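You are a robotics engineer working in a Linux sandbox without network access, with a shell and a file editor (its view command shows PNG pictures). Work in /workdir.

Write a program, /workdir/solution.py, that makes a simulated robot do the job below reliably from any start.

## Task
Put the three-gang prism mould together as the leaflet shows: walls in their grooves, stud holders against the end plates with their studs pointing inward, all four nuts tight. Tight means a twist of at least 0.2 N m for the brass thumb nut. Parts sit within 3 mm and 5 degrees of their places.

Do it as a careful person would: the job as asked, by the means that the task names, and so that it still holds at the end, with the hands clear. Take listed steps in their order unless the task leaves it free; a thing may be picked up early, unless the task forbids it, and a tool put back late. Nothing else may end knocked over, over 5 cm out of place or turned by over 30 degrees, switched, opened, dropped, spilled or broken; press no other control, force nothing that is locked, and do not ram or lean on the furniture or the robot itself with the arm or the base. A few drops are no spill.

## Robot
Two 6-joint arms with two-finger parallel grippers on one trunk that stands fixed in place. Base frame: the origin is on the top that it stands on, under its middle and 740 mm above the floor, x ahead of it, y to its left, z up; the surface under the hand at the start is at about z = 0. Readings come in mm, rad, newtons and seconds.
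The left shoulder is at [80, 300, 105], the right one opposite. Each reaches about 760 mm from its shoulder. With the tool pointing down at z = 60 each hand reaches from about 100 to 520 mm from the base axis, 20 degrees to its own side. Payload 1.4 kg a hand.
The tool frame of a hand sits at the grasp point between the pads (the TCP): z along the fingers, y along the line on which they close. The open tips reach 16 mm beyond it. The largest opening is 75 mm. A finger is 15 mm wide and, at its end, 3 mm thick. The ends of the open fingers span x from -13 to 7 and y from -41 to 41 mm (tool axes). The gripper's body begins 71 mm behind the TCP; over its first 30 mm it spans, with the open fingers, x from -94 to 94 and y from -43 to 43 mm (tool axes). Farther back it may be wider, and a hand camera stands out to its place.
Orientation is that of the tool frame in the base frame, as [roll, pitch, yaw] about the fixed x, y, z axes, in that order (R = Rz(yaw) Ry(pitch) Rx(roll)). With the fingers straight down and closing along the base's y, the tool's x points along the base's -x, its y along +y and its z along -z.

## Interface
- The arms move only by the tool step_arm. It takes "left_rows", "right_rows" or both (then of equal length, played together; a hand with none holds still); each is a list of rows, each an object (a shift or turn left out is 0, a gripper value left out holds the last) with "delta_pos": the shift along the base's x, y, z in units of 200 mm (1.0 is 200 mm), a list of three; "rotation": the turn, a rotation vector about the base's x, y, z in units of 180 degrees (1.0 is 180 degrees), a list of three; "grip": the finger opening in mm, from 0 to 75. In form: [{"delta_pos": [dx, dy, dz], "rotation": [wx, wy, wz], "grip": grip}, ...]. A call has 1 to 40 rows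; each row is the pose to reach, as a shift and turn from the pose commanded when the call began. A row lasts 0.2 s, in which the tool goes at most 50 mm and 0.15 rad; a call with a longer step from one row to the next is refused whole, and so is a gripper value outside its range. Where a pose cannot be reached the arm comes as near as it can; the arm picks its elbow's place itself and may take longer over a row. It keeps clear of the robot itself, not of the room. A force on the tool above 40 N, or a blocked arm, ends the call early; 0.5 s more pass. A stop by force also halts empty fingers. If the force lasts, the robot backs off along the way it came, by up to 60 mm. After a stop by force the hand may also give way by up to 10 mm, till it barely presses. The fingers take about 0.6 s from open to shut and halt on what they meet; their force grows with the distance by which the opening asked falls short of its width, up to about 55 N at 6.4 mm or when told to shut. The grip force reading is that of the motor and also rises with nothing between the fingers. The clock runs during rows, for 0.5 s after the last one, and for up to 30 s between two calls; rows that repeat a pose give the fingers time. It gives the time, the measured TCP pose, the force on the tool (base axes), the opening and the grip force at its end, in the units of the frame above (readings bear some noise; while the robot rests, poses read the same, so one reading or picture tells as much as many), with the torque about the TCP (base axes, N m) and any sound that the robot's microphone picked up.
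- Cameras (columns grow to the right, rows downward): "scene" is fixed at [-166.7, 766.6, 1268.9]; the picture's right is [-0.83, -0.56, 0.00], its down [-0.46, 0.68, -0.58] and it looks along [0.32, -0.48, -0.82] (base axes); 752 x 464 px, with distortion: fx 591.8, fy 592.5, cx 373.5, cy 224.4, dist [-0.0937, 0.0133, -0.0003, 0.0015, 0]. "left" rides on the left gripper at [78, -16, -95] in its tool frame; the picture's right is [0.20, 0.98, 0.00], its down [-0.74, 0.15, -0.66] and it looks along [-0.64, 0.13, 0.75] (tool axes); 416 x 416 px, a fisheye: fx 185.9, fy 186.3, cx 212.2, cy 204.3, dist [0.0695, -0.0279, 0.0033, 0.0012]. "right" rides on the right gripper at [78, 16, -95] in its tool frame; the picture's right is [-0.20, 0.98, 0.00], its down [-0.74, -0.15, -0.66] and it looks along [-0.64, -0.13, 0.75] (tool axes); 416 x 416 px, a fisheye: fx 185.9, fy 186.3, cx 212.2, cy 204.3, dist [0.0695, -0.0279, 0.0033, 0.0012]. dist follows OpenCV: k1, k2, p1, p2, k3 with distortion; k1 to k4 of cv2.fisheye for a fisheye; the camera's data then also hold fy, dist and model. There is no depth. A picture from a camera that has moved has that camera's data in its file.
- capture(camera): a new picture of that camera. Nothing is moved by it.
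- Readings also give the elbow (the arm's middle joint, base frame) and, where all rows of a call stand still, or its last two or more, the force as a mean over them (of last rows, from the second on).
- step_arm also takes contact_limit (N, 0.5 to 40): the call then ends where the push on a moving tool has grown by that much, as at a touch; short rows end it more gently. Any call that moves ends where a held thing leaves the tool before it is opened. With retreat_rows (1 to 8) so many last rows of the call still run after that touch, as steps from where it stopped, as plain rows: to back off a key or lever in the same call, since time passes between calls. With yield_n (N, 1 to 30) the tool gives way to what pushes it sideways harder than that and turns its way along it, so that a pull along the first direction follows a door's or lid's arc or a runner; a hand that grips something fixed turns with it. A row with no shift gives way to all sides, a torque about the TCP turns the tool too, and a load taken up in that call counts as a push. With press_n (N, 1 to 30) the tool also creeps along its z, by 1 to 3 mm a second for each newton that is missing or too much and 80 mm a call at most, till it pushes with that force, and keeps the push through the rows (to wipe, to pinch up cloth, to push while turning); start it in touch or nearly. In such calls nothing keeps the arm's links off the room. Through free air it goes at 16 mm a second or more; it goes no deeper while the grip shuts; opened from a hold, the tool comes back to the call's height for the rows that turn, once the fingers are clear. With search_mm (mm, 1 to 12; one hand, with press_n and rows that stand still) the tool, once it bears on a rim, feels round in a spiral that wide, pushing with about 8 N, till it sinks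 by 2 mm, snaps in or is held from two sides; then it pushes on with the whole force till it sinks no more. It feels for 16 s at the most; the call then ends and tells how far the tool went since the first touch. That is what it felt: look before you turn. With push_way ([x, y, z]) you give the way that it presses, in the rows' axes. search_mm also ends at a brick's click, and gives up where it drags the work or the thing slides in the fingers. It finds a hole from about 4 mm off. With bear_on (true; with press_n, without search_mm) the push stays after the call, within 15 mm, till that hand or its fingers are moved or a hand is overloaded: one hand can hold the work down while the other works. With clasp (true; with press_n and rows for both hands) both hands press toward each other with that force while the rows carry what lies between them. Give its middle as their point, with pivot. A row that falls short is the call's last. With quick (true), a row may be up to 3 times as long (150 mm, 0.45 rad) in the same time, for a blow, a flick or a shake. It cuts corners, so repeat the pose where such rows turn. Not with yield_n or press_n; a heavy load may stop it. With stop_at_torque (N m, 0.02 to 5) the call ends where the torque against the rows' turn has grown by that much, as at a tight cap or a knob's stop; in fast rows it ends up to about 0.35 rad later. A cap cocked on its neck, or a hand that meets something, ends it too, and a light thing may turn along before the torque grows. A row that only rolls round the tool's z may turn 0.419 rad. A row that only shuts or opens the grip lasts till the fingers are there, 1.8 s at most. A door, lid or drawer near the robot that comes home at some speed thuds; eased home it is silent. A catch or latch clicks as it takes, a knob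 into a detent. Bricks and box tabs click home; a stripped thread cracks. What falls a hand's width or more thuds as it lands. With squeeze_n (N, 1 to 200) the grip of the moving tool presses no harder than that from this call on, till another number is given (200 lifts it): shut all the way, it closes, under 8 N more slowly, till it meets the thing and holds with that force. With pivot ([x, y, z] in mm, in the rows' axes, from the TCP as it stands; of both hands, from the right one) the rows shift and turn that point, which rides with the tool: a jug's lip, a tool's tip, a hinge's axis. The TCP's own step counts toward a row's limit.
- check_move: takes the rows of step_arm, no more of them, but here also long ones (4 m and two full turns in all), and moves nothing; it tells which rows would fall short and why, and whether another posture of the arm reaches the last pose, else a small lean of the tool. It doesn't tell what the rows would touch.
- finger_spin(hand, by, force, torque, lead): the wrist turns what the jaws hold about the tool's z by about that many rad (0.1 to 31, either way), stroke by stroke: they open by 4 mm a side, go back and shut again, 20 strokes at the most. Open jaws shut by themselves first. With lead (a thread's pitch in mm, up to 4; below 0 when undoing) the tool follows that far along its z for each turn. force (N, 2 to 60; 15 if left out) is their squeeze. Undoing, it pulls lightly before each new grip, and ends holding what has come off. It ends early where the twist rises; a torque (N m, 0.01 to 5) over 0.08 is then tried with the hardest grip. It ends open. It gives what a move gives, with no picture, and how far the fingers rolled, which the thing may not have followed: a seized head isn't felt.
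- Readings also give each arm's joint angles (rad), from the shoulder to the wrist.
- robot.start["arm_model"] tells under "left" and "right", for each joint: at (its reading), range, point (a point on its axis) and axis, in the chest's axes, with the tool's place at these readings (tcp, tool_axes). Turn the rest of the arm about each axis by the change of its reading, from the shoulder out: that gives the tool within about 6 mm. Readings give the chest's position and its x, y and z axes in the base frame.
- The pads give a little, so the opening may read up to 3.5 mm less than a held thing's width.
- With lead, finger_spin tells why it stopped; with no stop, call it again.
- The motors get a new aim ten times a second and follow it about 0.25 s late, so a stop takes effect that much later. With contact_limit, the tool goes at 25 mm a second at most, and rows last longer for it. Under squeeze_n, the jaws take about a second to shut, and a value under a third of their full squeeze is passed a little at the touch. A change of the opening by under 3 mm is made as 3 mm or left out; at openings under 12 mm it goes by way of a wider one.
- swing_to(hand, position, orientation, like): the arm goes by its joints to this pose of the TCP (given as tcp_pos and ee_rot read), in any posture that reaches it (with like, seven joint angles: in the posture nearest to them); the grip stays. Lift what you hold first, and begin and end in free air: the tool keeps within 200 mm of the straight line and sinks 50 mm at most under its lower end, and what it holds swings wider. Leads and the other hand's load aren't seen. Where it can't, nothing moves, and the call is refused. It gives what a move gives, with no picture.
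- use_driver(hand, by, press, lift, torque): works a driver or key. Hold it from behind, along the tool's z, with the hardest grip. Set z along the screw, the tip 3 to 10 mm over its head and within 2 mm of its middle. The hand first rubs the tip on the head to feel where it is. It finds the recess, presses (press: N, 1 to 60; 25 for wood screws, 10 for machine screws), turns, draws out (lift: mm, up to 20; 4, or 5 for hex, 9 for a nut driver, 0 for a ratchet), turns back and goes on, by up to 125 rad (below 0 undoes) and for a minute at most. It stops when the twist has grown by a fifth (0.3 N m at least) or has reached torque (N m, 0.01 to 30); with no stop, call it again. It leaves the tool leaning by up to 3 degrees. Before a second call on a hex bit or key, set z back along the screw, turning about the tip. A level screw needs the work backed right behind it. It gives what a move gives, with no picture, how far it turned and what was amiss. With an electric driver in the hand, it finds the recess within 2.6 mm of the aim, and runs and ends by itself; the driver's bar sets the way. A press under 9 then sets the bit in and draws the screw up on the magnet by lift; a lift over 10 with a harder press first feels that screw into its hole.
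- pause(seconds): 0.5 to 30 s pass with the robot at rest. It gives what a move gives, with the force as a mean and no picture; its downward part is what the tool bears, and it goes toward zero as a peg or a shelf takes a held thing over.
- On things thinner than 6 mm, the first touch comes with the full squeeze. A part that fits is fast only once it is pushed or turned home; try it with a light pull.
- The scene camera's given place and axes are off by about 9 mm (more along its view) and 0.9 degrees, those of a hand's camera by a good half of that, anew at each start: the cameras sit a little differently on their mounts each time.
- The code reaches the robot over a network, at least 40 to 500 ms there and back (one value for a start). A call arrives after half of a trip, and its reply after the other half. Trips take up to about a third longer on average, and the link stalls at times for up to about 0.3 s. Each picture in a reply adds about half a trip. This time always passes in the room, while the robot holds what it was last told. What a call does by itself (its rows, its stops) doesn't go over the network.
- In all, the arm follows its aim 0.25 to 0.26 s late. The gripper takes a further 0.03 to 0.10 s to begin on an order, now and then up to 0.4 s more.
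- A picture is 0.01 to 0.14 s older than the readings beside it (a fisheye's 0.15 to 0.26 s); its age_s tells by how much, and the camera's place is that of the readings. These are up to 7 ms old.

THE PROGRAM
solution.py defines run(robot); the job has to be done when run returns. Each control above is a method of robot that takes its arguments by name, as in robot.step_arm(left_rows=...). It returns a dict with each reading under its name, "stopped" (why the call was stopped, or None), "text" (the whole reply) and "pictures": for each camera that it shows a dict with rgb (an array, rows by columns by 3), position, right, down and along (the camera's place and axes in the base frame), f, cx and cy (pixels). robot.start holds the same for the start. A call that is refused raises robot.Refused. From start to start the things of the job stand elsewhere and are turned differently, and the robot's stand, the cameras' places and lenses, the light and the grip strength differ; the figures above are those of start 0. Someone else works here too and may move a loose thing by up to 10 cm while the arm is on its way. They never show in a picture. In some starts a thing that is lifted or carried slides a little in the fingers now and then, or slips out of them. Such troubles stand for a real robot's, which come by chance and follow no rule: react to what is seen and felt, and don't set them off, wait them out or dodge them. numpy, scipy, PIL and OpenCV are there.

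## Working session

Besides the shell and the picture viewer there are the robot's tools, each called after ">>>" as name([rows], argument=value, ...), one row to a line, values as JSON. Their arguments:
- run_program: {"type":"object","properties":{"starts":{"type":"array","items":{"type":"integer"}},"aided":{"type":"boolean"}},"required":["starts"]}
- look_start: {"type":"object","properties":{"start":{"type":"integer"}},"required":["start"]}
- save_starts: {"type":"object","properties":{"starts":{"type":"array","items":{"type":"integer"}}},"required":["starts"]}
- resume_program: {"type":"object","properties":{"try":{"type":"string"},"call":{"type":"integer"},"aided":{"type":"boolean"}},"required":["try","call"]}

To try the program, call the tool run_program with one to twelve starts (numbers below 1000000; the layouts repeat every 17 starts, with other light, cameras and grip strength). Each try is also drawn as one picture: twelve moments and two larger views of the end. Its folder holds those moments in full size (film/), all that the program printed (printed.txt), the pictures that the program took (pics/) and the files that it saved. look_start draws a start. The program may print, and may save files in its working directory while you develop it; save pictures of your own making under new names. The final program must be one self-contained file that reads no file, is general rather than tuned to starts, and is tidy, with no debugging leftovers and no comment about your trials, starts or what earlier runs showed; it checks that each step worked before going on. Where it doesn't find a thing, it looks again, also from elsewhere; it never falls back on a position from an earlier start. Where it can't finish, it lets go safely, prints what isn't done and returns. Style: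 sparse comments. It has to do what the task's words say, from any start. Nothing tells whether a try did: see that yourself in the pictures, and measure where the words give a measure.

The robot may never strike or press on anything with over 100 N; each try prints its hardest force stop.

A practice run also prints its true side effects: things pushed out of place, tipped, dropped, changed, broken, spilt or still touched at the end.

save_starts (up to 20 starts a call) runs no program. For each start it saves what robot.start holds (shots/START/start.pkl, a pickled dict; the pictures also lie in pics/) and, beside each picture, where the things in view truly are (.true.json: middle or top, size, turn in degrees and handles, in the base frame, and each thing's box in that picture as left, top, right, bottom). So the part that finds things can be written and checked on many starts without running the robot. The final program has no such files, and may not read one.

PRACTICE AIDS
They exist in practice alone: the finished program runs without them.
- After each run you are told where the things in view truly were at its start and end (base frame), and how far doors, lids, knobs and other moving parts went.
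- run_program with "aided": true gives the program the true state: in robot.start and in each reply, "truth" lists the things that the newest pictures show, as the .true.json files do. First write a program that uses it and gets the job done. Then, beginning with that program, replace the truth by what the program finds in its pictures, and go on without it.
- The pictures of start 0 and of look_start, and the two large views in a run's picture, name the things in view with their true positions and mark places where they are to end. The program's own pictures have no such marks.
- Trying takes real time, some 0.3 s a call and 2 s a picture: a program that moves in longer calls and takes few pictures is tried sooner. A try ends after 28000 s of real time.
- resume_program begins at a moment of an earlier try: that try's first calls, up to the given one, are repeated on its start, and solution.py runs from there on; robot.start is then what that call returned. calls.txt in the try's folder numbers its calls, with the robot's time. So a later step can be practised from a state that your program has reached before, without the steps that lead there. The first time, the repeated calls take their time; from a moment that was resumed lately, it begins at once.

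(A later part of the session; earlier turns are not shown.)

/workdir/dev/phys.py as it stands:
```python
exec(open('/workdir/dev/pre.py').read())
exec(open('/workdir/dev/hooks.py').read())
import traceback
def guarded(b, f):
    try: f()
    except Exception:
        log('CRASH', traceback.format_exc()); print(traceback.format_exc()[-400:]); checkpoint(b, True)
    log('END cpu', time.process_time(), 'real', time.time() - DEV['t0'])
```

```bash
cd /workdir; grep -vE "route|reach|review|weighed|explore" runs/044_start74/log.txt | cut -c1-220 | head -120
```

```text
[356 0s] PLAN wall 11.73 left [177.79 111.62   5.65] [ 0.41 -0.91 -0.  ] [436.53 370.3   91.5 ] False [  inf   inf 11.73]
[361 798s] sight wall [-0.09  0.04 -6.16] [0.03 0.08 0.12] 0.78 73.77
[363 801s] sight wall [ 1.13  0.21 -0.24] [-0.05  0.    0.25] 0.75 70.48
[367 806s] sight wall [ 0.34 -1.22 -3.59] [-0.08  0.02  0.17] 0.77 66.58
[367 806s] before closing [  0.89  -1.25 -11.15]
[371 813s] sight wall [-0.08  0.84  1.18] [ 0.11  0.05 -0.02] 0.81 66.93
[371 813s] before closing [  1.    -1.25 -11.63]
[372 815s] STOPPED stopped in row 1 (left hand): the force on the tool passed its limit at 40 N (the readings are from after the stop); the commanded pose is now the measured one
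[372 815s] TEXT stops so far: 1, the hardest at 40 N | stopped in row 1 (left hand): the force on the tool passed its limit at 40 N (the readings are from after the stop); the commanded pose is now the measured one
[373 816s] TEXT stops so far: 1, the hardest at 40 N
[373 816s] TROUBLE stopped in row 1 (left hand): the force on the tool passed its limit at 40 N (the readings are from after the stop); the commanded pose is now the measured one
[373 816s] CHECKPOINT 373
[374 818s] TEXT stops so far: 1, the hardest at 40 N
[375 820s] TEXT stops so far: 1, the hardest at 40 N
[375 820s] PLAN wall 11.20 left [174.95 108.12   6.92] [ 0.31 -0.95 -0.  ] [490.   252.68  91.5 ] False [ inf  inf 11.2]
[376 828s] TEXT stops so far: 1, the hardest at 40 N
[377 830s] TEXT stops so far: 1, the hardest at 40 N
[378 830s] sight wall [ 1.28  0.98 -4.01] [-0.13  0.09 -0.09] 0.80 87.03
[379 833s] TEXT stops so far: 1, the hardest at 40 N
[380 833s] sight wall [ 0.87  0.54 -0.07] [-0.06  0.02  0.33] 0.68 87.24
[381 835s] TEXT stops so far: 1, the hardest at 40 N
[382 837s] TEXT stops so far: 1, the hardest at 40 N
[383 838s] TEXT stops so far: 1, the hardest at 40 N
[384 838s] sight wall [ 0.03 -0.11 -1.56] [-0.08  0.01 -0.04] 0.70 71.25
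[384 838s] before closing [  0.61  -1.83 -10.15]
[385 840s] TEXT stops so far: 1, the hardest at 40 N
[386 841s] TEXT stops so far: 1, the hardest at 40 N
[387 843s] TEXT stops so far: 1, the hardest at 40 N
[388 843s] sight wall [ 2.33  2.61 -5.62] [-0.05  0.1   0.08] 0.72 87.42
[388 843s] before closing [  2.81   1.14 -15.65]
[388 843s] TROUBLE the left hand does not get to the wall
[388 843s] CHECKPOINT 388
[389 847s] TEXT stops so far: 1, the hardest at 40 N
[389 847s] bench 12.00 936 924 684
[390 848s] TEXT stops so far: 1, the hardest at 40 N
[391 853s] TEXT stops so far: 1, the hardest at 40 N
[392 853s] bench 12.00 936 600 684
[393 856s] TEXT stops so far: 1, the hardest at 40 N
[394 856s] bench -2.00 660 564 588
[395 860s] TEXT stops so far: 1, the hardest at 40 N
[396 860s] bench -2.00 660 564 588
[397 864s] TEXT stops so far: 1, the hardest at 40 N
[398 864s] bench -2.00 660 564 588
[399 869s] TEXT stops so far: 1, the hardest at 40 N
[400 872s] TEXT stops so far: 1, the hardest at 40 N
[401 872s] bench -2.00 660 564 588
[402 876s] TEXT stops so far: 1, the hardest at 40 N
[403 876s] bench -2.00 660 564 408
[404 880s] TEXT stops so far: 1, the hardest at 40 N
[405 880s] bench -2.00 660 564 408
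[406 887s] TEXT stops so far: 1, the hardest at 40 N
[407 887s] bench -2.00 660 564 396
[408 893s] TEXT stops so far: 1, the hardest at 40 N
[409 893s] bench -2.00 660 564 396
[410 899s] TEXT stops so far: 1, the hardest at 40 N
[411 899s] bench -2.00 660 564 396
[412 905s] TEXT stops so far: 1, the hardest at 40 N
[413 905s] bench -2.00 660 564 396
[414 909s] TEXT stops so far: 1, the hardest at 40 N
[415 913s] TEXT stops so far: 1, the hardest at 40 N
[416 915s] TEXT stops so far: 1, the hardest at 40 N
[417 915s] bench -2.00 660 564 384
[418 920s] TEXT stops so far: 1, the hardest at 40 N
[419 924s] TEXT stops so far: 1, the hardest at 40 N
[420 924s] bench -2.00 660 564 384
[421 928s] TEXT stops so far: 1, the hardest at 40 N
[422 928s] bench -3.00 660 564 396
[423 933s] TEXT stops so far: 1, the hardest at 40 N
[424 933s] bench -3.00 660 564 396
[425 938s] TEXT stops so far: 1, the hardest at 40 N
[426 942s] TEXT stops so far: 1, the hardest at 40 N
[427 942s] bench -2.00 660 564 384
[428 946s] TEXT stops so far: 1, the hardest at 40 N
[429 946s] bench -2.00 660 564 384
[430 952s] TEXT stops so far: 1, the hardest at 40 N
[431 958s] TEXT stops so far: 1, the hardest at 40 N
[432 958s] bench -2.00 660 564 396
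[432 958s] found holder [ 303. -374.    8.]
[432 958s] found nut [193.   3.   0.]
[432 958s] found nut [193. -59.   0.]
[432 958s] found nut [ 173. -144.    0.]
[432 958s] found nut [ 201. -272.    0.]
[432 958s] found holder [ 373. -391.    8.]
[432 958s] found bar [ 311. -557.    0.]
[432 958s] found bar [ 327. -645.    0.]
[432 958s] found holder [ 358. -450.    8.]
[432 958s] found holder [ 288. -432.    8.]
[432 958s] found holder [ 321. -316.    8.]
[432 958s] found wall [184. 115.   5.]
[432 958s] found holder [ 394. -324.   11.]
[432 958s] PLAN wall 13.00 right [183.86 115.44   5.  ] [ 0.41 -0.91 -0.  ] [125.32 -47.14  91.5 ] False [inf inf 13.]
[433 990s] TEXT stops so far: 1, the hardest at 40 N
[434 995s] TEXT stops so far: 1, the hardest at 40 N
[435 1001s] TEXT stops so far: 1, the hardest at 40 N
[436 1001s] sight wall [ 0.   -0.06  3.07] [ 0.89  0.38 -0.02] 0.90 84.96
[437 1004s] TEXT stops so far: 1, the hardest at 40 N
[438 1004s] sight wall [ 0.26 -0.06 -0.17] [ 0.11  0.08 -0.14] 0.93 84.65
[439 1006s] TEXT stops so far: 1, the hardest at 40 N
[440 1008s] TEXT stops so far: 1, the hardest at 40 N
[441 1009s] TEXT stops so far: 1, the hardest at 40 N
[442 1009s] sight wall [-0.45 -0.24  1.06] [-0.15  0.    0.  ] 0.97 90.47
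[442 1009s] before closing [ 0.34 -1.34  0.96]
[443 1012s] TEXT stops so far: 1, the hardest at 40 N
[443 1012s] closed 39.40 53.70
[444 1015s] TEXT stops so far: 1, the hardest at 40 N
[445 1015s] held [ 0.24  0.2  -0.29  0.01  0.33  0.2 ] 0.87 82.48 at [ 4.81 20.   13.31]
[446 1018s] TEXT stops so far: 1, the hardest at 40 N
[447 1026s] TEXT stops so far: 1, the hardest at 40 N
[448 1028s] TEXT stops so far: 1, the hardest at 40 N
[449 1028s] held [ 2.77 -0.07  4.71 -0.02 -1.43  0.2 ] 0.97 81.08 at [ 5.05 20.22 13.  ]
[450 1030s] TEXT stops so far: 1, the hardest at 40 N
[451 1032s] TEXT the right forearm leant on something, up to 5 N | stops so far: 1, the hardest at 40 N
[452 1035s] TEXT the right forearm leant on something, up to 5 N | stops so far: 1, the hardest at 40 N
[453 1036s] TEXT stops so far: 1, the hardest at 40 N
[453 1036s] set down [-0.57 -0.22  3.51  0.4  -0.94  0.8 ]
[454 1037s] TEXT stops so far: 1, the hardest at 40 N
[455 1040s] TEXT the right forearm leant on something, up to 11 N | stops so far: 1, the hardest at 40 N
[456 1046s] TEXT stops so far: 1, the hardest at 40 N
[456 1046s] CHECKPOINT 456
[456 1046s] PLAN wall 11.38 left [ 94.47 -73.5   91.5 ] [ 0.31  0.   -0.95] [305.34 -96.79  10.  ] True [11.38]
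```

View /workdir/runs/044_start74/film.png

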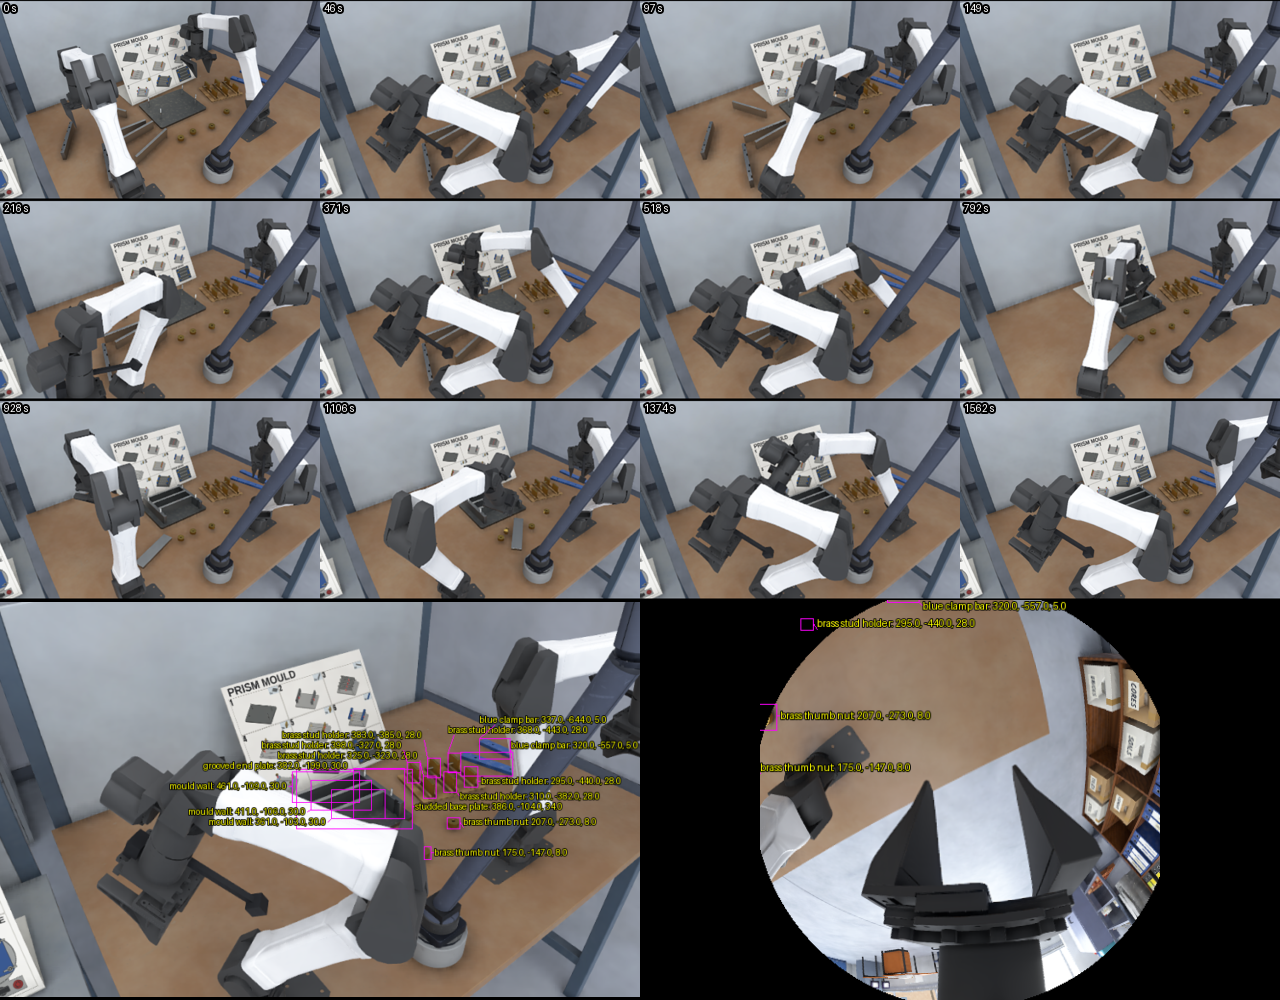

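```bash
cd /workdir; grep -vE "route|review|weighed|explore|TEXT stops|bench" runs/044_start74/log.txt | cut -c1-200 | awk -F'[][ ]' '$2>=440' | head -90; ls runs/044_start74/ runs/044_start74/dbg | head -80; cat dev/raw.py
```

```text
[441 1009s]   reach [ 0.79 -1.14 -0.11 -0.12  0.08 -0.32]
[442 1009s] sight wall [-0.45 -0.24  1.06] [-0.15  0.    0.  ] 0.97 90.47
[442 1009s] before closing [ 0.34 -1.34  0.96]
[443 1012s] closed 39.40 53.70
[444 1015s]   reach [-1.74 -1.84  0.52 -0.11  0.13 -0.37]
[445 1015s] held [ 0.24  0.2  -0.29  0.01  0.33  0.2 ] 0.87 82.48 at [ 4.81 20.   13.31]
[449 1028s] held [ 2.77 -0.07  4.71 -0.02 -1.43  0.2 ] 0.97 81.08 at [ 5.05 20.22 13.  ]
[451 1032s] TEXT the right forearm leant on something, up to 5 N | stops so far: 1, the hardest at 40 N
[451 1032s]   reach [-0.37  0.25  0.89 -0.45  0.63 -0.32]
[452 1035s] TEXT the right forearm leant on something, up to 5 N | stops so far: 1, the hardest at 40 N
[453 1036s] set down [-0.57 -0.22  3.51  0.4  -0.94  0.8 ]
[455 1040s] TEXT the right forearm leant on something, up to 11 N | stops so far: 1, the hardest at 40 N
[455 1040s]   reach [-0.92  0.75  3.66  0.41  1.16 -0.64]
[456 1046s]   reach [1.5  1.68 4.21 0.71 0.44 0.  ]
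[456 1046s] CHECKPOINT 456
[456 1046s] PLAN wall 11.38 left [ 94.47 -73.5   91.5 ] [ 0.31  0.   -0.95] [305.34 -96.79  10.  ] True [11.38]
[460 1058s] LOST wall [ 94.47 -73.5   91.5 ]
[480 1144s] found wall [163. -84.   9.]
[480 1144s] CHECKPOINT 480
[480 1144s] PLAN wall 10.83 right [163.1  -84.25   9.14] [ 0.41 -0.91 -0.  ] [466.53  40.3   91.5 ] False [  inf   inf 10.83]
[485 1166s] sight wall [-0.2  0.2 -6.8] [0.06 0.03 0.  ] 0.79 87.28
[486 1168s]   reach [ 1.41  0.63  1.04  0.72 -0.11 -0.18]
[487 1168s] sight wall [ 1.29 -0.17 -1.05] [ 0.02  0.04 -0.29] 0.74 87.54
[490 1173s]   reach [ 2.77  0.45 -9.96 -0.4  -1.8   0.25]
[491 1173s] sight wall [-0.96  0.31 -0.64] [-0.   -0.    0.47] 0.83 64.16
[491 1173s] before closing [  1.85   0.75 -10.6 ]
[494 1179s]   reach [  2.06   0.77 -10.75  -0.59  -1.58   0.38]
[495 1179s] sight wall [-0.41  0.52 -0.32] [0.03 0.04 0.04] 0.82 64.16
[495 1179s] before closing [  1.66   1.28 -11.07]
[496 1181s] closed 0.00 36.50
[497 1183s] LOST wall [162.27 -83.66   6.79]
[497 1183s] TROUBLE the fingers missed the wall
[497 1183s] CHECKPOINT 497
[498 1186s]   reach [ 0.09  1.25  1.78  0.64 -0.18  0.01]
[508 1223s] found wall [198. -40.  21.]
[508 1223s] PLAN wall 11.87 right [167.23 -65.64  21.37] [ 0.41 -0.91 -0.  ] [155.32 -77.14  91.5 ] False [  inf   inf 11.87]
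[514 1246s] sight wall [1.8  2.69 2.54] [0.6  0.75 1.95] 1.00 81.89
[515 1249s]   reach [ 0.72  2.08  0.98  0.03 -0.06  0.19]
[516 1249s] sight wall [ 0.36 -0.34  0.14] [ 0.22  0.18 -0.21] 0.93 77.18
[519 1254s]   reach [-4.02 -8.91 -9.17 -2.48  0.72  0.09]
[520 1254s] sight wall [-3.53 -1.48 -0.88] [-0.15 -0.14  0.42] 0.94 86.53
[520 1254s] before closing [ -7.58 -10.34 -10.04]
[523 1260s]   reach [-5.49 -9.48 -9.63 -2.6   1.21 -0.01]
[524 1260s] sight wall [-1.64 -1.02 -0.83] [0.07 0.13 0.03] 0.94 85.23
[524 1260s] before closing [ -7.09 -10.52 -10.46]
[524 1260s] TROUBLE the right hand does not get to the wall
[524 1260s] CHECKPOINT 524
[525 1265s]   reach [-0.    1.27  1.07 -0.2   0.31 -0.04]
[527 1273s] mould [-0.3  -1.68 -0.23] [-0.41  0.32 -0.25] 0.91 597.56
[527 1273s] PLAN wall 18.39 left [198.49 -36.29   5.  ] [ 0.41 -0.91 -0.  ] [360.   132.68  91.5 ] False [  inf   inf 18.39]
[531 1290s] sight wall [ 0.05 -0.    2.56] [-0.38 -0.14  0.01] 0.88 93.63
[532 1292s]   reach [ 1.87  0.4   1.03 -0.31 -0.41 -0.42]
[533 1292s] sight wall [ 1.77  0.94 -0.09] [-0.08 -0.01  0.2 ] 0.86 93.05
[536 1299s]   reach [  3.2    0.75 -13.61   0.19  -0.28  -0.08]
[537 1299s] sight wall [-0.15  0.06 -1.16] [ 0.1   0.14 -0.06] 0.86 94.49
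[537 1299s] before closing [  3.1    0.79 -14.73]
[540 1306s]   reach [  3.03   1.04 -14.77   0.45  -0.1   -0.16]
[541 1306s] sight wall [-0.16 -0.1   0.05] [-0.01  0.05  0.04] 0.87 94.46
[541 1306s] before closing [  2.89   0.94 -14.71]
[541 1306s] TROUBLE the left hand does not get to the wall
[541 1306s] CHECKPOINT 541
[542 1310s]   reach [ 0.16  0.48  2.22 -0.62 -0.29 -0.17]
[588 1433s] found nut [190.   5.   0.]
[588 1433s] found nut [213. -28.   0.]
[588 1433s] found nut [ 169. -145.    0.]
[588 1433s] found bar [ 310. -557.    0.]
[588 1433s] found nut [ 202. -272.    0.]
[588 1433s] found holder [ 306. -373.    8.]
[588 1433s] found bar [ 327. -644.    0.]
[588 1433s] found holder [ 321. -314.    8.]
[588 1433s] found holder [ 356. -449.    8.]
[588 1433s] found holder [ 374. -391.    8.]
[588 1433s] found holder [ 390. -332.    8.]
[588 1433s] found holder [ 287. -433.    8.]
[588 1433s] found wall [201. -37.  10.]
[625 1561s] found holder [ 322. -314.    8.]
[625 1561s] found nut [193.   4.   0.]
[625 1561s] found holder [ 287. -432.    8.]
[625 1561s] found nut [215. -26.   0.]
[625 1561s] found holder [ 359. -450.    8.]
[625 1561s] found nut [ 171. -141.    0.]
[625 1561s] found nut [ 203. -270.    0.]
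[625 1561s] found bar [ 327. -645.    0.]
[625 1561s] found holder [ 374. -392.    8.]
[625 1561s] found bar [ 310. -558.    0.]
[625 1561s] found holder [ 390. -333.    8.]
[625 1561s] found holder [ 304. -374.    8.]
[625 1561s] found wall [201. -37.   5.]
[625 1561s] CRASH Traceback (most recent call last):
<run_path>.Stuck: there is no wall in sight that can be brought to its place
runs/044_start74/:
calls.txt
ckpt
dbg
film
film.png
log.txt
pics
printed.txt
solution.py

runs/044_start74/dbg:
0361_sight_wall.jpg
0361_sight_wall.pkl
0363_sight_wall.jpg
0363_sight_wall.pkl
0367_sight_wall.jpg
0367_sight_wall.pkl
0371_sight_wall.jpg
0371_sight_wall.pkl
0378_sight_wall.jpg
0378_sight_wall.pkl
0380_sight_wall.jpg
0380_sight_wall.pkl
0384_sight_wall.jpg
0384_sight_wall.pkl
0388_sight_wall.jpg
0388_sight_wall.pkl
0392_survey.jpg
0392_survey.pkl
0394_survey.jpg
0394_survey.pkl
0396_survey.jpg
0396_survey.pkl
0398_survey.jpg
0398_survey.pkl
0401_survey.jpg
0401_survey.pkl
0403_survey.jpg
0403_survey.pkl
0405_survey.jpg
0405_survey.pkl
0407_survey.jpg
0407_survey.pkl
0409_survey.jpg
0409_survey.pkl
0411_survey.jpg
0411_survey.pkl
0413_survey.jpg
0413_survey.pkl
0417_survey.jpg
0417_survey.pkl
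0420_survey.jpg
0420_survey.pkl
0422_survey.jpg
0422_survey.pkl
0424_survey.jpg
0424_survey.pkl
0427_survey.jpg
0427_survey.pkl
0429_survey.jpg
0429_survey.pkl
0432_survey.jpg
0432_survey.pkl
0436_sight_wall.jpg
0436_sight_wall.pkl
0438_sight_wall.jpg
0438_sight_wall.pkl
0442_sight_wall.jpg
0442_sight_wall.pkl
0445_held_wall.jpg
0445_held_wall.pkl
0449_held_wall.jpg
0449_held_wall.pkl
0460_review_wall.jpg
0460_review_wall.pkl
0462_survey.jpg
0462_survey.pkl
0464_survey.jpg
0464_survey.pkl
# raw.py run cols scale y0,y1,x0,x1 name...   pictures without marks
exec(open('/workdir/dev/phys.py').read())
run,cols,sc=sys.argv[1],int(sys.argv[2]),float(sys.argv[3]); y0,y1,x0,x1=map(int,sys.argv[4].split(',')); ims=[]
for p in sys.argv[5:]:
    for f in sorted(glob.glob(f'/workdir/runs/{run}/dbg/{p}*.pkl'))[:1 if p.isdigit() else 99]:
        v=unpack(pickle.load(open(f,'rb'))['view']); ims.append(label(up(v.rgb[y0:y1,x0:x1],sc,0.7),os.path.basename(f)[:-4]))
tile(ims,cols,'/workdir/tmp/a.png'); print(len(ims))
```

```bash
cd /workdir; grep -vE "route|explore|TEXT stops|bench" runs/044_start74/log.txt | cut -c1-200 | awk -F'[][ ]' '$2<=390' | head -60; cat src/d_arm.py
```

```text
[356 0s] PLAN wall 11.73 left [177.79 111.62   5.65] [ 0.41 -0.91 -0.  ] [436.53 370.3   91.5 ] False [  inf   inf 11.73]
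[361 798s] review wall True 0.88 [0.65] 74.91 [-2.84 -3.49 -5.21]
[361 798s] sight wall [-0.09  0.04 -6.16] [0.03 0.08 0.12] 0.78 73.77
[362 801s]   reach [ 0.15 -1.55 -0.66 -0.6   0.14 -0.05]
[363 801s] sight wall [ 1.13  0.21 -0.24] [-0.05  0.    0.25] 0.75 70.48
[366 806s]   reach [ 0.56 -0.04 -7.56 -0.41 -0.35  0.24]
[367 806s] sight wall [ 0.34 -1.22 -3.59] [-0.08  0.02  0.17] 0.77 66.58
[367 806s] before closing [  0.89  -1.25 -11.15]
[370 813s]   reach [  1.07  -2.06 -12.82  -0.71  -0.45   0.48]
[371 813s] sight wall [-0.08  0.84  1.18] [ 0.11  0.05 -0.02] 0.81 66.93
[371 813s] before closing [  1.    -1.25 -11.63]
[372 815s] STOPPED stopped in row 1 (left hand): the force on the tool passed its limit at 40 N (the readings are from after the stop); the commanded pose is now the measured one
[373 816s] TROUBLE stopped in row 1 (left hand): the force on the tool passed its limit at 40 N (the readings are from after the stop); the commanded pose is now the measured one
[373 816s] CHECKPOINT 373
[375 820s]   reach [-0.28 -0.17  1.39 -0.03  0.01  0.11]
[375 820s] PLAN wall 11.20 left [174.95 108.12   6.92] [ 0.31 -0.95 -0.  ] [490.   252.68  91.5 ] False [ inf  inf 11.2]
[378 830s] review wall True 1.00 [0.64] 69.71 [ 8.27  5.88 -3.39]
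[378 830s] sight wall [ 1.28  0.98 -4.01] [-0.13  0.09 -0.09] 0.80 87.03
[379 833s]   reach [ 0.74 -1.72 -0.47 -0.26  0.21  0.05]
[380 833s] sight wall [ 0.87  0.54 -0.07] [-0.06  0.02  0.33] 0.68 87.24
[383 838s]   reach [ 0.57 -1.74 -8.59 -0.53 -0.13  0.1 ]
[384 838s] sight wall [ 0.03 -0.11 -1.56] [-0.08  0.01 -0.04] 0.70 71.25
[384 838s] before closing [  0.61  -1.83 -10.15]
[387 843s]   reach [  0.46  -1.48 -10.03  -0.51  -0.3    0.32]
[388 843s] sight wall [ 2.33  2.61 -5.62] [-0.05  0.1   0.08] 0.72 87.42
[388 843s] before closing [  2.81   1.14 -15.65]
[388 843s] TROUBLE the left hand does not get to the wall
[388 843s] CHECKPOINT 388
[389 847s]   reach [-0.73  0.31  1.07 -0.19 -0.01  0.17]
  File "<string>", line 5, in guarded
  File "solution.py", line 4, in <lambda>
    guarded(b, lambda: b.fill('wall'))
                       ~~~~~~^^^^^^^^
  File "/workdir/src/h_job.py", line 355, in fill
    self.persist(lambda: self.advance(kind, seat), lambda: self.filled(kind, seat), 12)
    ~~~~~~~~~~~~^^^^^^^^^^^^^^^^^^^^^^^^^^^^^^^^^^^^^^^^^^^^^^^^^^^^^^^^^^^^^^^^^^^^^^^
  File "/workdir/src/h_job.py", line 340, in persist
    step()
    ~~~~^^
  File "/workdir/src/h_job.py", line 355, in <lambda>
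    self.persist(lambda: self.advance(kind, seat), lambda: self.filled(kind, seat), 12)
                         ~~~~~~~~~~~~^^^^^^^^^^^^
  File "/workdir/src/h_job.py", line 276, in advance
    raise Stuck("there is no %s in sight that can be brought to its place" % KINDS[kind].name)



# ---------------------------------------------------------------- one arm

DOWN = np.diag([-1.0, 1.0, -1.0])
STIFFNESS = np.array([80.0, 80.0, 80.0, 10.0, 10.0, 10.0])
FRICTION = np.array([6, 11, 10, 7, 7, 7]) / 1000
# Joint offsets (rad), give of the four loaded joints (rad per N m) and shift of the arm's foot (mm).
ERROR_MEAN = np.r_[np.zeros(6), 0.0015, 0.008, 0.011, 0.015, np.zeros(3)]
ERROR_SPREAD = np.r_[0.02, 0.02, 0.03, 0.045, 0.035, 0.035, 0.002, 0.004, 0.008, 0.01, 8, 5, 6]
PARKING = 0.7
MAST = np.array([[(-45, -45, 0), (45, 45, 900)]], float)
# The room round the arms' feet and behind the mast that the robot keeps its hands out of.
GUARDED = np.array([box for y in (-300, 300) for box in ([(0, y - 60, 0), (120, y + 60, 150)], [(16, y - 118, 0), (104, y + 118, 58)])]
                   + [[(-600, -100, 0), (-110, 100, 900)]], float)
PARKED_ARM = np.array([[(-240, -68, 140), (195, 68, 460)], [(-110, -68, 0), (60, 68, 140)]], float)


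class Trouble(Exception):
    """A step did not work out."""


class Blocked(Trouble):
    """A move was not begun, for want of room."""


def camera_mount(name):
    side = 1 if name == "right" else -1
    along = unit(np.array([-0.643, -0.133 * side, 0.7545]))
    right = np.array([-0.203 * side, 0.979, 0])
    right = unit(right - along * (along @ right))
    return frame((78, 16 * side, -95), np.stack([right, np.cross(along, right), along], 1))


class Arm:
    """Moves an arm by its joints, and corrects its readings by a model of its errors that pictures teach."""

    def __init__(self, robot, name):
        self.robot, self.name = robot, name
        self.side = 1 if name == "left" else -1
        chest = frame(robot.start["chest position"], np.array(robot.start["chest axes"], float).T)
        self.chain = Chain(robot.start["arm_model"][name], chest)
        self.error = ERROR_MEAN.copy()
        self.mount = camera_mount(name)
        self.take(None, None)
        self.view = None
        self.opening = 75.0
        foot = self.chain.point[0] * (1, 1, 0)
        self.home = self.chain.inverse(frame(foot, Z * self.side * PARKING) @ frame((138, 0, 180), rot(-0.55 * Y) @ DOWN))[0]
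        self.fence = [(PARKED_ARM, frame(foot * (1, -1, 0), -Z * self.side * PARKING)), (MAST, np.eye(4))]
        self.keep_out = [self.fence[0], (GUARDED, np.eye(4))]
        self.parked, self.adrift = True, False
        self.note(robot.start)
        self.aim = self.q.copy()

    def note(self, reply):
        read = lambda key: reply[self.name + key]
        pose = frame(read("_tcp_pos"), Rotation.from_euler("xyz", read("_ee_rot")).as_matrix())
        q = np.array(read("_joint angles"), float)[self.chain.used]
        trust = np.repeat((0.0007 / 0.15, 0.0007 / 0.001), 3)
        J = trust[:, None] * self.chain.jacobian(q)
        self.q = q + np.linalg.solve(J.T @ J + np.eye(6), J.T @ (trust * gap(self.chain.forward(q), pose)))
        self.width, self.force = read("_gripper_width"), np.array(read("_contact_force"), float)
        self.reply = reply

    def call(self, control, **arguments):
        try:
            self.note(getattr(self.robot, control)(**arguments))
        except self.robot.Refused as refusal:
            raise Trouble("the %s arm refused a move (%s)" % (self.name, refusal))

    def torques(self, q, own=True):
        """Gravity's torque on each joint (N m) from the load and, if asked, the arm's own weight."""
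        points, axes = self.chain.joints(q)
        tool = self.chain.forward(q)
        weights = [(apply(tool, self.load[1]), self.load[0], 6)]
        if own:
            weights += [(points[..., 1:3, :].mean(-2), 1.2, 2), (points[..., 2:4, :].mean(-2), 1.0, 3), (points[..., 3, :], 0.45, 4),
                        (apply(tool, (-44, 0, -166)), 0.4, 5), (apply(tool, (-35, 0, -100)), 0.9, 6)]
        return sum(np.sum(axes * np.cross(at[..., None, :] - points, -0.00981 * mass * Z), -1) * (np.arange(6) < borne)
                   for at, mass, borne in weights)

    def bend(self, q):
        return self.error[:6] + np.r_[0, self.error[6:10], 0] * self.torques(q)

    def pose(self, q=None):
        """Where the tool truly is at these readings of the joints."""
        q = self.q if q is None else q
        return shifted(self.chain.forward(q + self.bend(q)), self.error[10:])

    def error_slope(self, q):
        J = self.chain.jacobian(q + self.bend(q))
        return np.hstack([J, (J * self.torques(q))[:, 1:5], np.eye(6)[:, :3]])

    def solve(self, T):
        """Joint readings for a batch of tool poses, and the room (rad) that is left to the joints' stops."""
        true, stretch, _ = self.chain.inverse(shifted(T, -self.error[10:]))
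        q = true - self.bend(true - self.bend(true))
        low, high = self.chain.range.T
        low = np.maximum(low, np.where(np.arange(6) == 2, self.chain.straight + 0.2, low))
        room = np.minimum(q - low, high - q).min(-1)
        return q, np.where(stretch > 1, room, stretch / 200 - 0.2)

    def posture(self, T):
        """Joint readings for a tool pose, which must be in reach or no farther out of it than the hand is now."""
        q, room = self.solve(T)
        if room < min(self.solve(self.pose())[1], 0) - 0.03:
            raise Blocked("a place is out of the %s arm's reach" % self.name)
        return q

    def hover(self, T, spare):
        """Joint readings for a tool pose, or for one so much higher if that is in reach."""
        q, room = self.solve(shifted(T, Z * spare))
        return q if room > 0.02 else self.posture(T)

    def stretched(self, q):
        """From 0 to 1, how near the arm is to full stretch, where it moves and feels least well."""
        return ramp(q[..., 2] - self.chain.straight, 0.85, 0.4)

    def bones(self, q):
        """Points along the turntable, the upper arm, the forearm (eight each) and the wrist."""
        points = np.moveaxis(self.chain.joints(q)[0] + self.error[10:], -2, 0)
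        return np.concatenate([np.linspace(a, b, n, axis=-2) for a, b, n in zip(points, points[1:], (8, 8, 8, 3))], -2)

    def body(self):
        """Balls that cover the arm and its hand."""
        bones, hand = self.bones(self.q), hand_balls(self.name, self.opening)
        return np.vstack([bones, apply(self.pose(), hand[:, :3])]), np.r_[np.full(len(bones), 48), hand[:, 3] + 6]

    def elbow_room(self, q):
        """For each posture, the least gap of the arm to the other arm, the mast and the partition, and of the hand to its own arm."""
        bones, hand = self.bones(q), hand_balls(self.name, self.opening)[-22:]
        own = np.linalg.norm(apply(self.pose(q), hand[:, :3])[:, :, None] - bones[:, None, 4:15], axis=-1) - hand[:, 3:] - 42
        return np.minimum(clearance(bones[:, 8:], 40, self.fence), own.min((1, 2)))

    def aim_for(self, q):
        """The command under which the joints come to these readings with the load."""
        return q - self.torques(q, own=False) / STIFFNESS

    def drag(self, q):
        """How far the joints trail their command by friction."""
        return FRICTION + 0.15 * np.abs(self.aim_for(q) - q)

    def strides(self, path):
        """The length of each step of a path: its shift in mm, or a like measure of its turn."""
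        steps = np.diff(self.chain.forward(path), axis=0)
        return np.maximum(np.linalg.norm(steps[:, :3, 3], axis=1), 219 * np.linalg.norm(steps[:, :3, :3], axis=(1, 2)))

    def play(self, aims, grip=None, **options):
        """Commands these joint angles, one to a row, and one opening or one for each row; False if the arm fell short or met the torque it was to stop at."""
        knots = np.vstack([self.aim, np.clip(np.atleast_2d(aims), *(self.chain.range + (0.01, -0.01)).T)])
        counts = 1 + (self.strides(knots) / (128 if options.get("quick") else 43)).astype(int)
        aims = np.vstack([np.linspace(a, b, count + 1)[1:] for a, b, count in zip(knots, knots[1:], counts)])
        while len(aims):
            start = self.chain.forward(self.aim)
            steps = np.array([gap(start, T) for T in self.chain.forward(aims[:40])])
            for step, before in zip(steps[1:, 3:], steps[:, 3:]):
                step -= 2 * np.pi * unit(step) * (np.linalg.norm(step - before) > np.pi)
            rows = [dict(delta_pos=list(d[:3] / 200), rotation=list(d[3:] / np.pi)) for d in steps]
            for row, opening in zip(rows, () if grip is None else np.atleast_1d(grip)):
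                row["grip"] = self.opening = float(opening)
            self.call("step_arm", **{self.name + "_rows": rows}, **options)
            self.aim, aims = aims[len(steps) - 1], aims[len(steps):]
            stopped = self.reply["stopped"]
            if stopped or "out of reach" in self.reply["text"]:
                self.anchor(self.aim_for(self.q))
                if stopped and "stop_at_torque" not in options:
                    raise Trouble(stopped)
                return False
        if self.adrift:
            self.anchor(self.aim)
        return True

    def glide(self, aims, speed=200.0, rest=0, **options):
        """Commands a path through these joint angles that starts and ends gently (speed in mm/s)."""
        knots = np.vstack([self.aim, aims])
        t = np.linspace(0, len(knots) - 1, 20 * len(knots))
        path = np.stack([np.interp(t, np.arange(len(knots)), column) for column in knots.T], 1)
        length = np.r_[0, np.cumsum(self.strides(path) + 1e-9)]
        count = int(np.ceil(length[-1] / (0.2 * speed))) + (2 if length[-1] > 0.2 * speed else 0)
        pace = np.minimum(1, np.minimum(np.arange(count) + 0.6, np.arange(count)[::-1] + 0.6) / 2)
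        marks = np.cumsum(pace) / pace.sum() * length[-1]
        rows = np.stack([np.interp(marks, length, column) for column in path.T], 1)
        return self.play(np.vstack([rows] + [rows[-1]] * rest), **options)

    def follow(self, tools, speed):
        """Takes the tool on from the first of these poses through the others, leading each joint by its friction."""
        path = np.array([self.posture(T) for T in tools])
        self.glide((self.aim_for(path) + 0.9 * self.drag(path) * np.sign(np.gradient(path, axis=0)))[1:], speed, rest=1)

    def anchor(self, aim):
        """Gives an absolute command, after a call that has moved the command by itself; if that is refused, it is tried after the next move."""
        aim = np.clip(aim, *(self.chain.range + (0.01, -0.01)).T)
        T = self.chain.forward(aim)
        try:
            self.call("swing_to", hand=self.name, position=list(T[:3, 3]), like=list(self.reply[self.name + "_joint angles"]),
                      orientation=list(Rotation.from_matrix(T[:3, :3]).as_euler("xyz")))
            self.aim, self.adrift = aim, False
        except Trouble:
            self.aim, self.adrift = self.q, True

    def press(self, aims, force):
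        """Commands these joint angles while pushing down, and then rests on what it has met."""
        self.play(aims, press_n=force, push_way=[0, 0, -1])
        self.anchor(self.q)

    def grip(self, opening, squeeze=200):
        self.play([self.aim] * np.size(opening), opening, squeeze_n=squeeze)

    def take(self, part, held):
        """Notes what the hand carries, and its pose in the tool's frame."""
        self.part, self.held, self.taken = part, held, held
        self.load = (KINDS[part.kind].mass, apply(held, middle_of(part.kind))) if part else (0.0, np.zeros(3))

    def look(self):
        view = View(self.robot.capture(camera=self.name)["pictures"][self.name])
        view.pose = self.pose() @ self.mount
        mask_hand(view, self.mount, self.width)
        self.view = view
        return view
```

```bash
cd /workdir; python3 dev/raw.py 044_start74 4 1 0,416,0,416 0361 0367 0371 0388 0436 0442 0449 0460 0485 0491 0514 0537
```

```text
12
```

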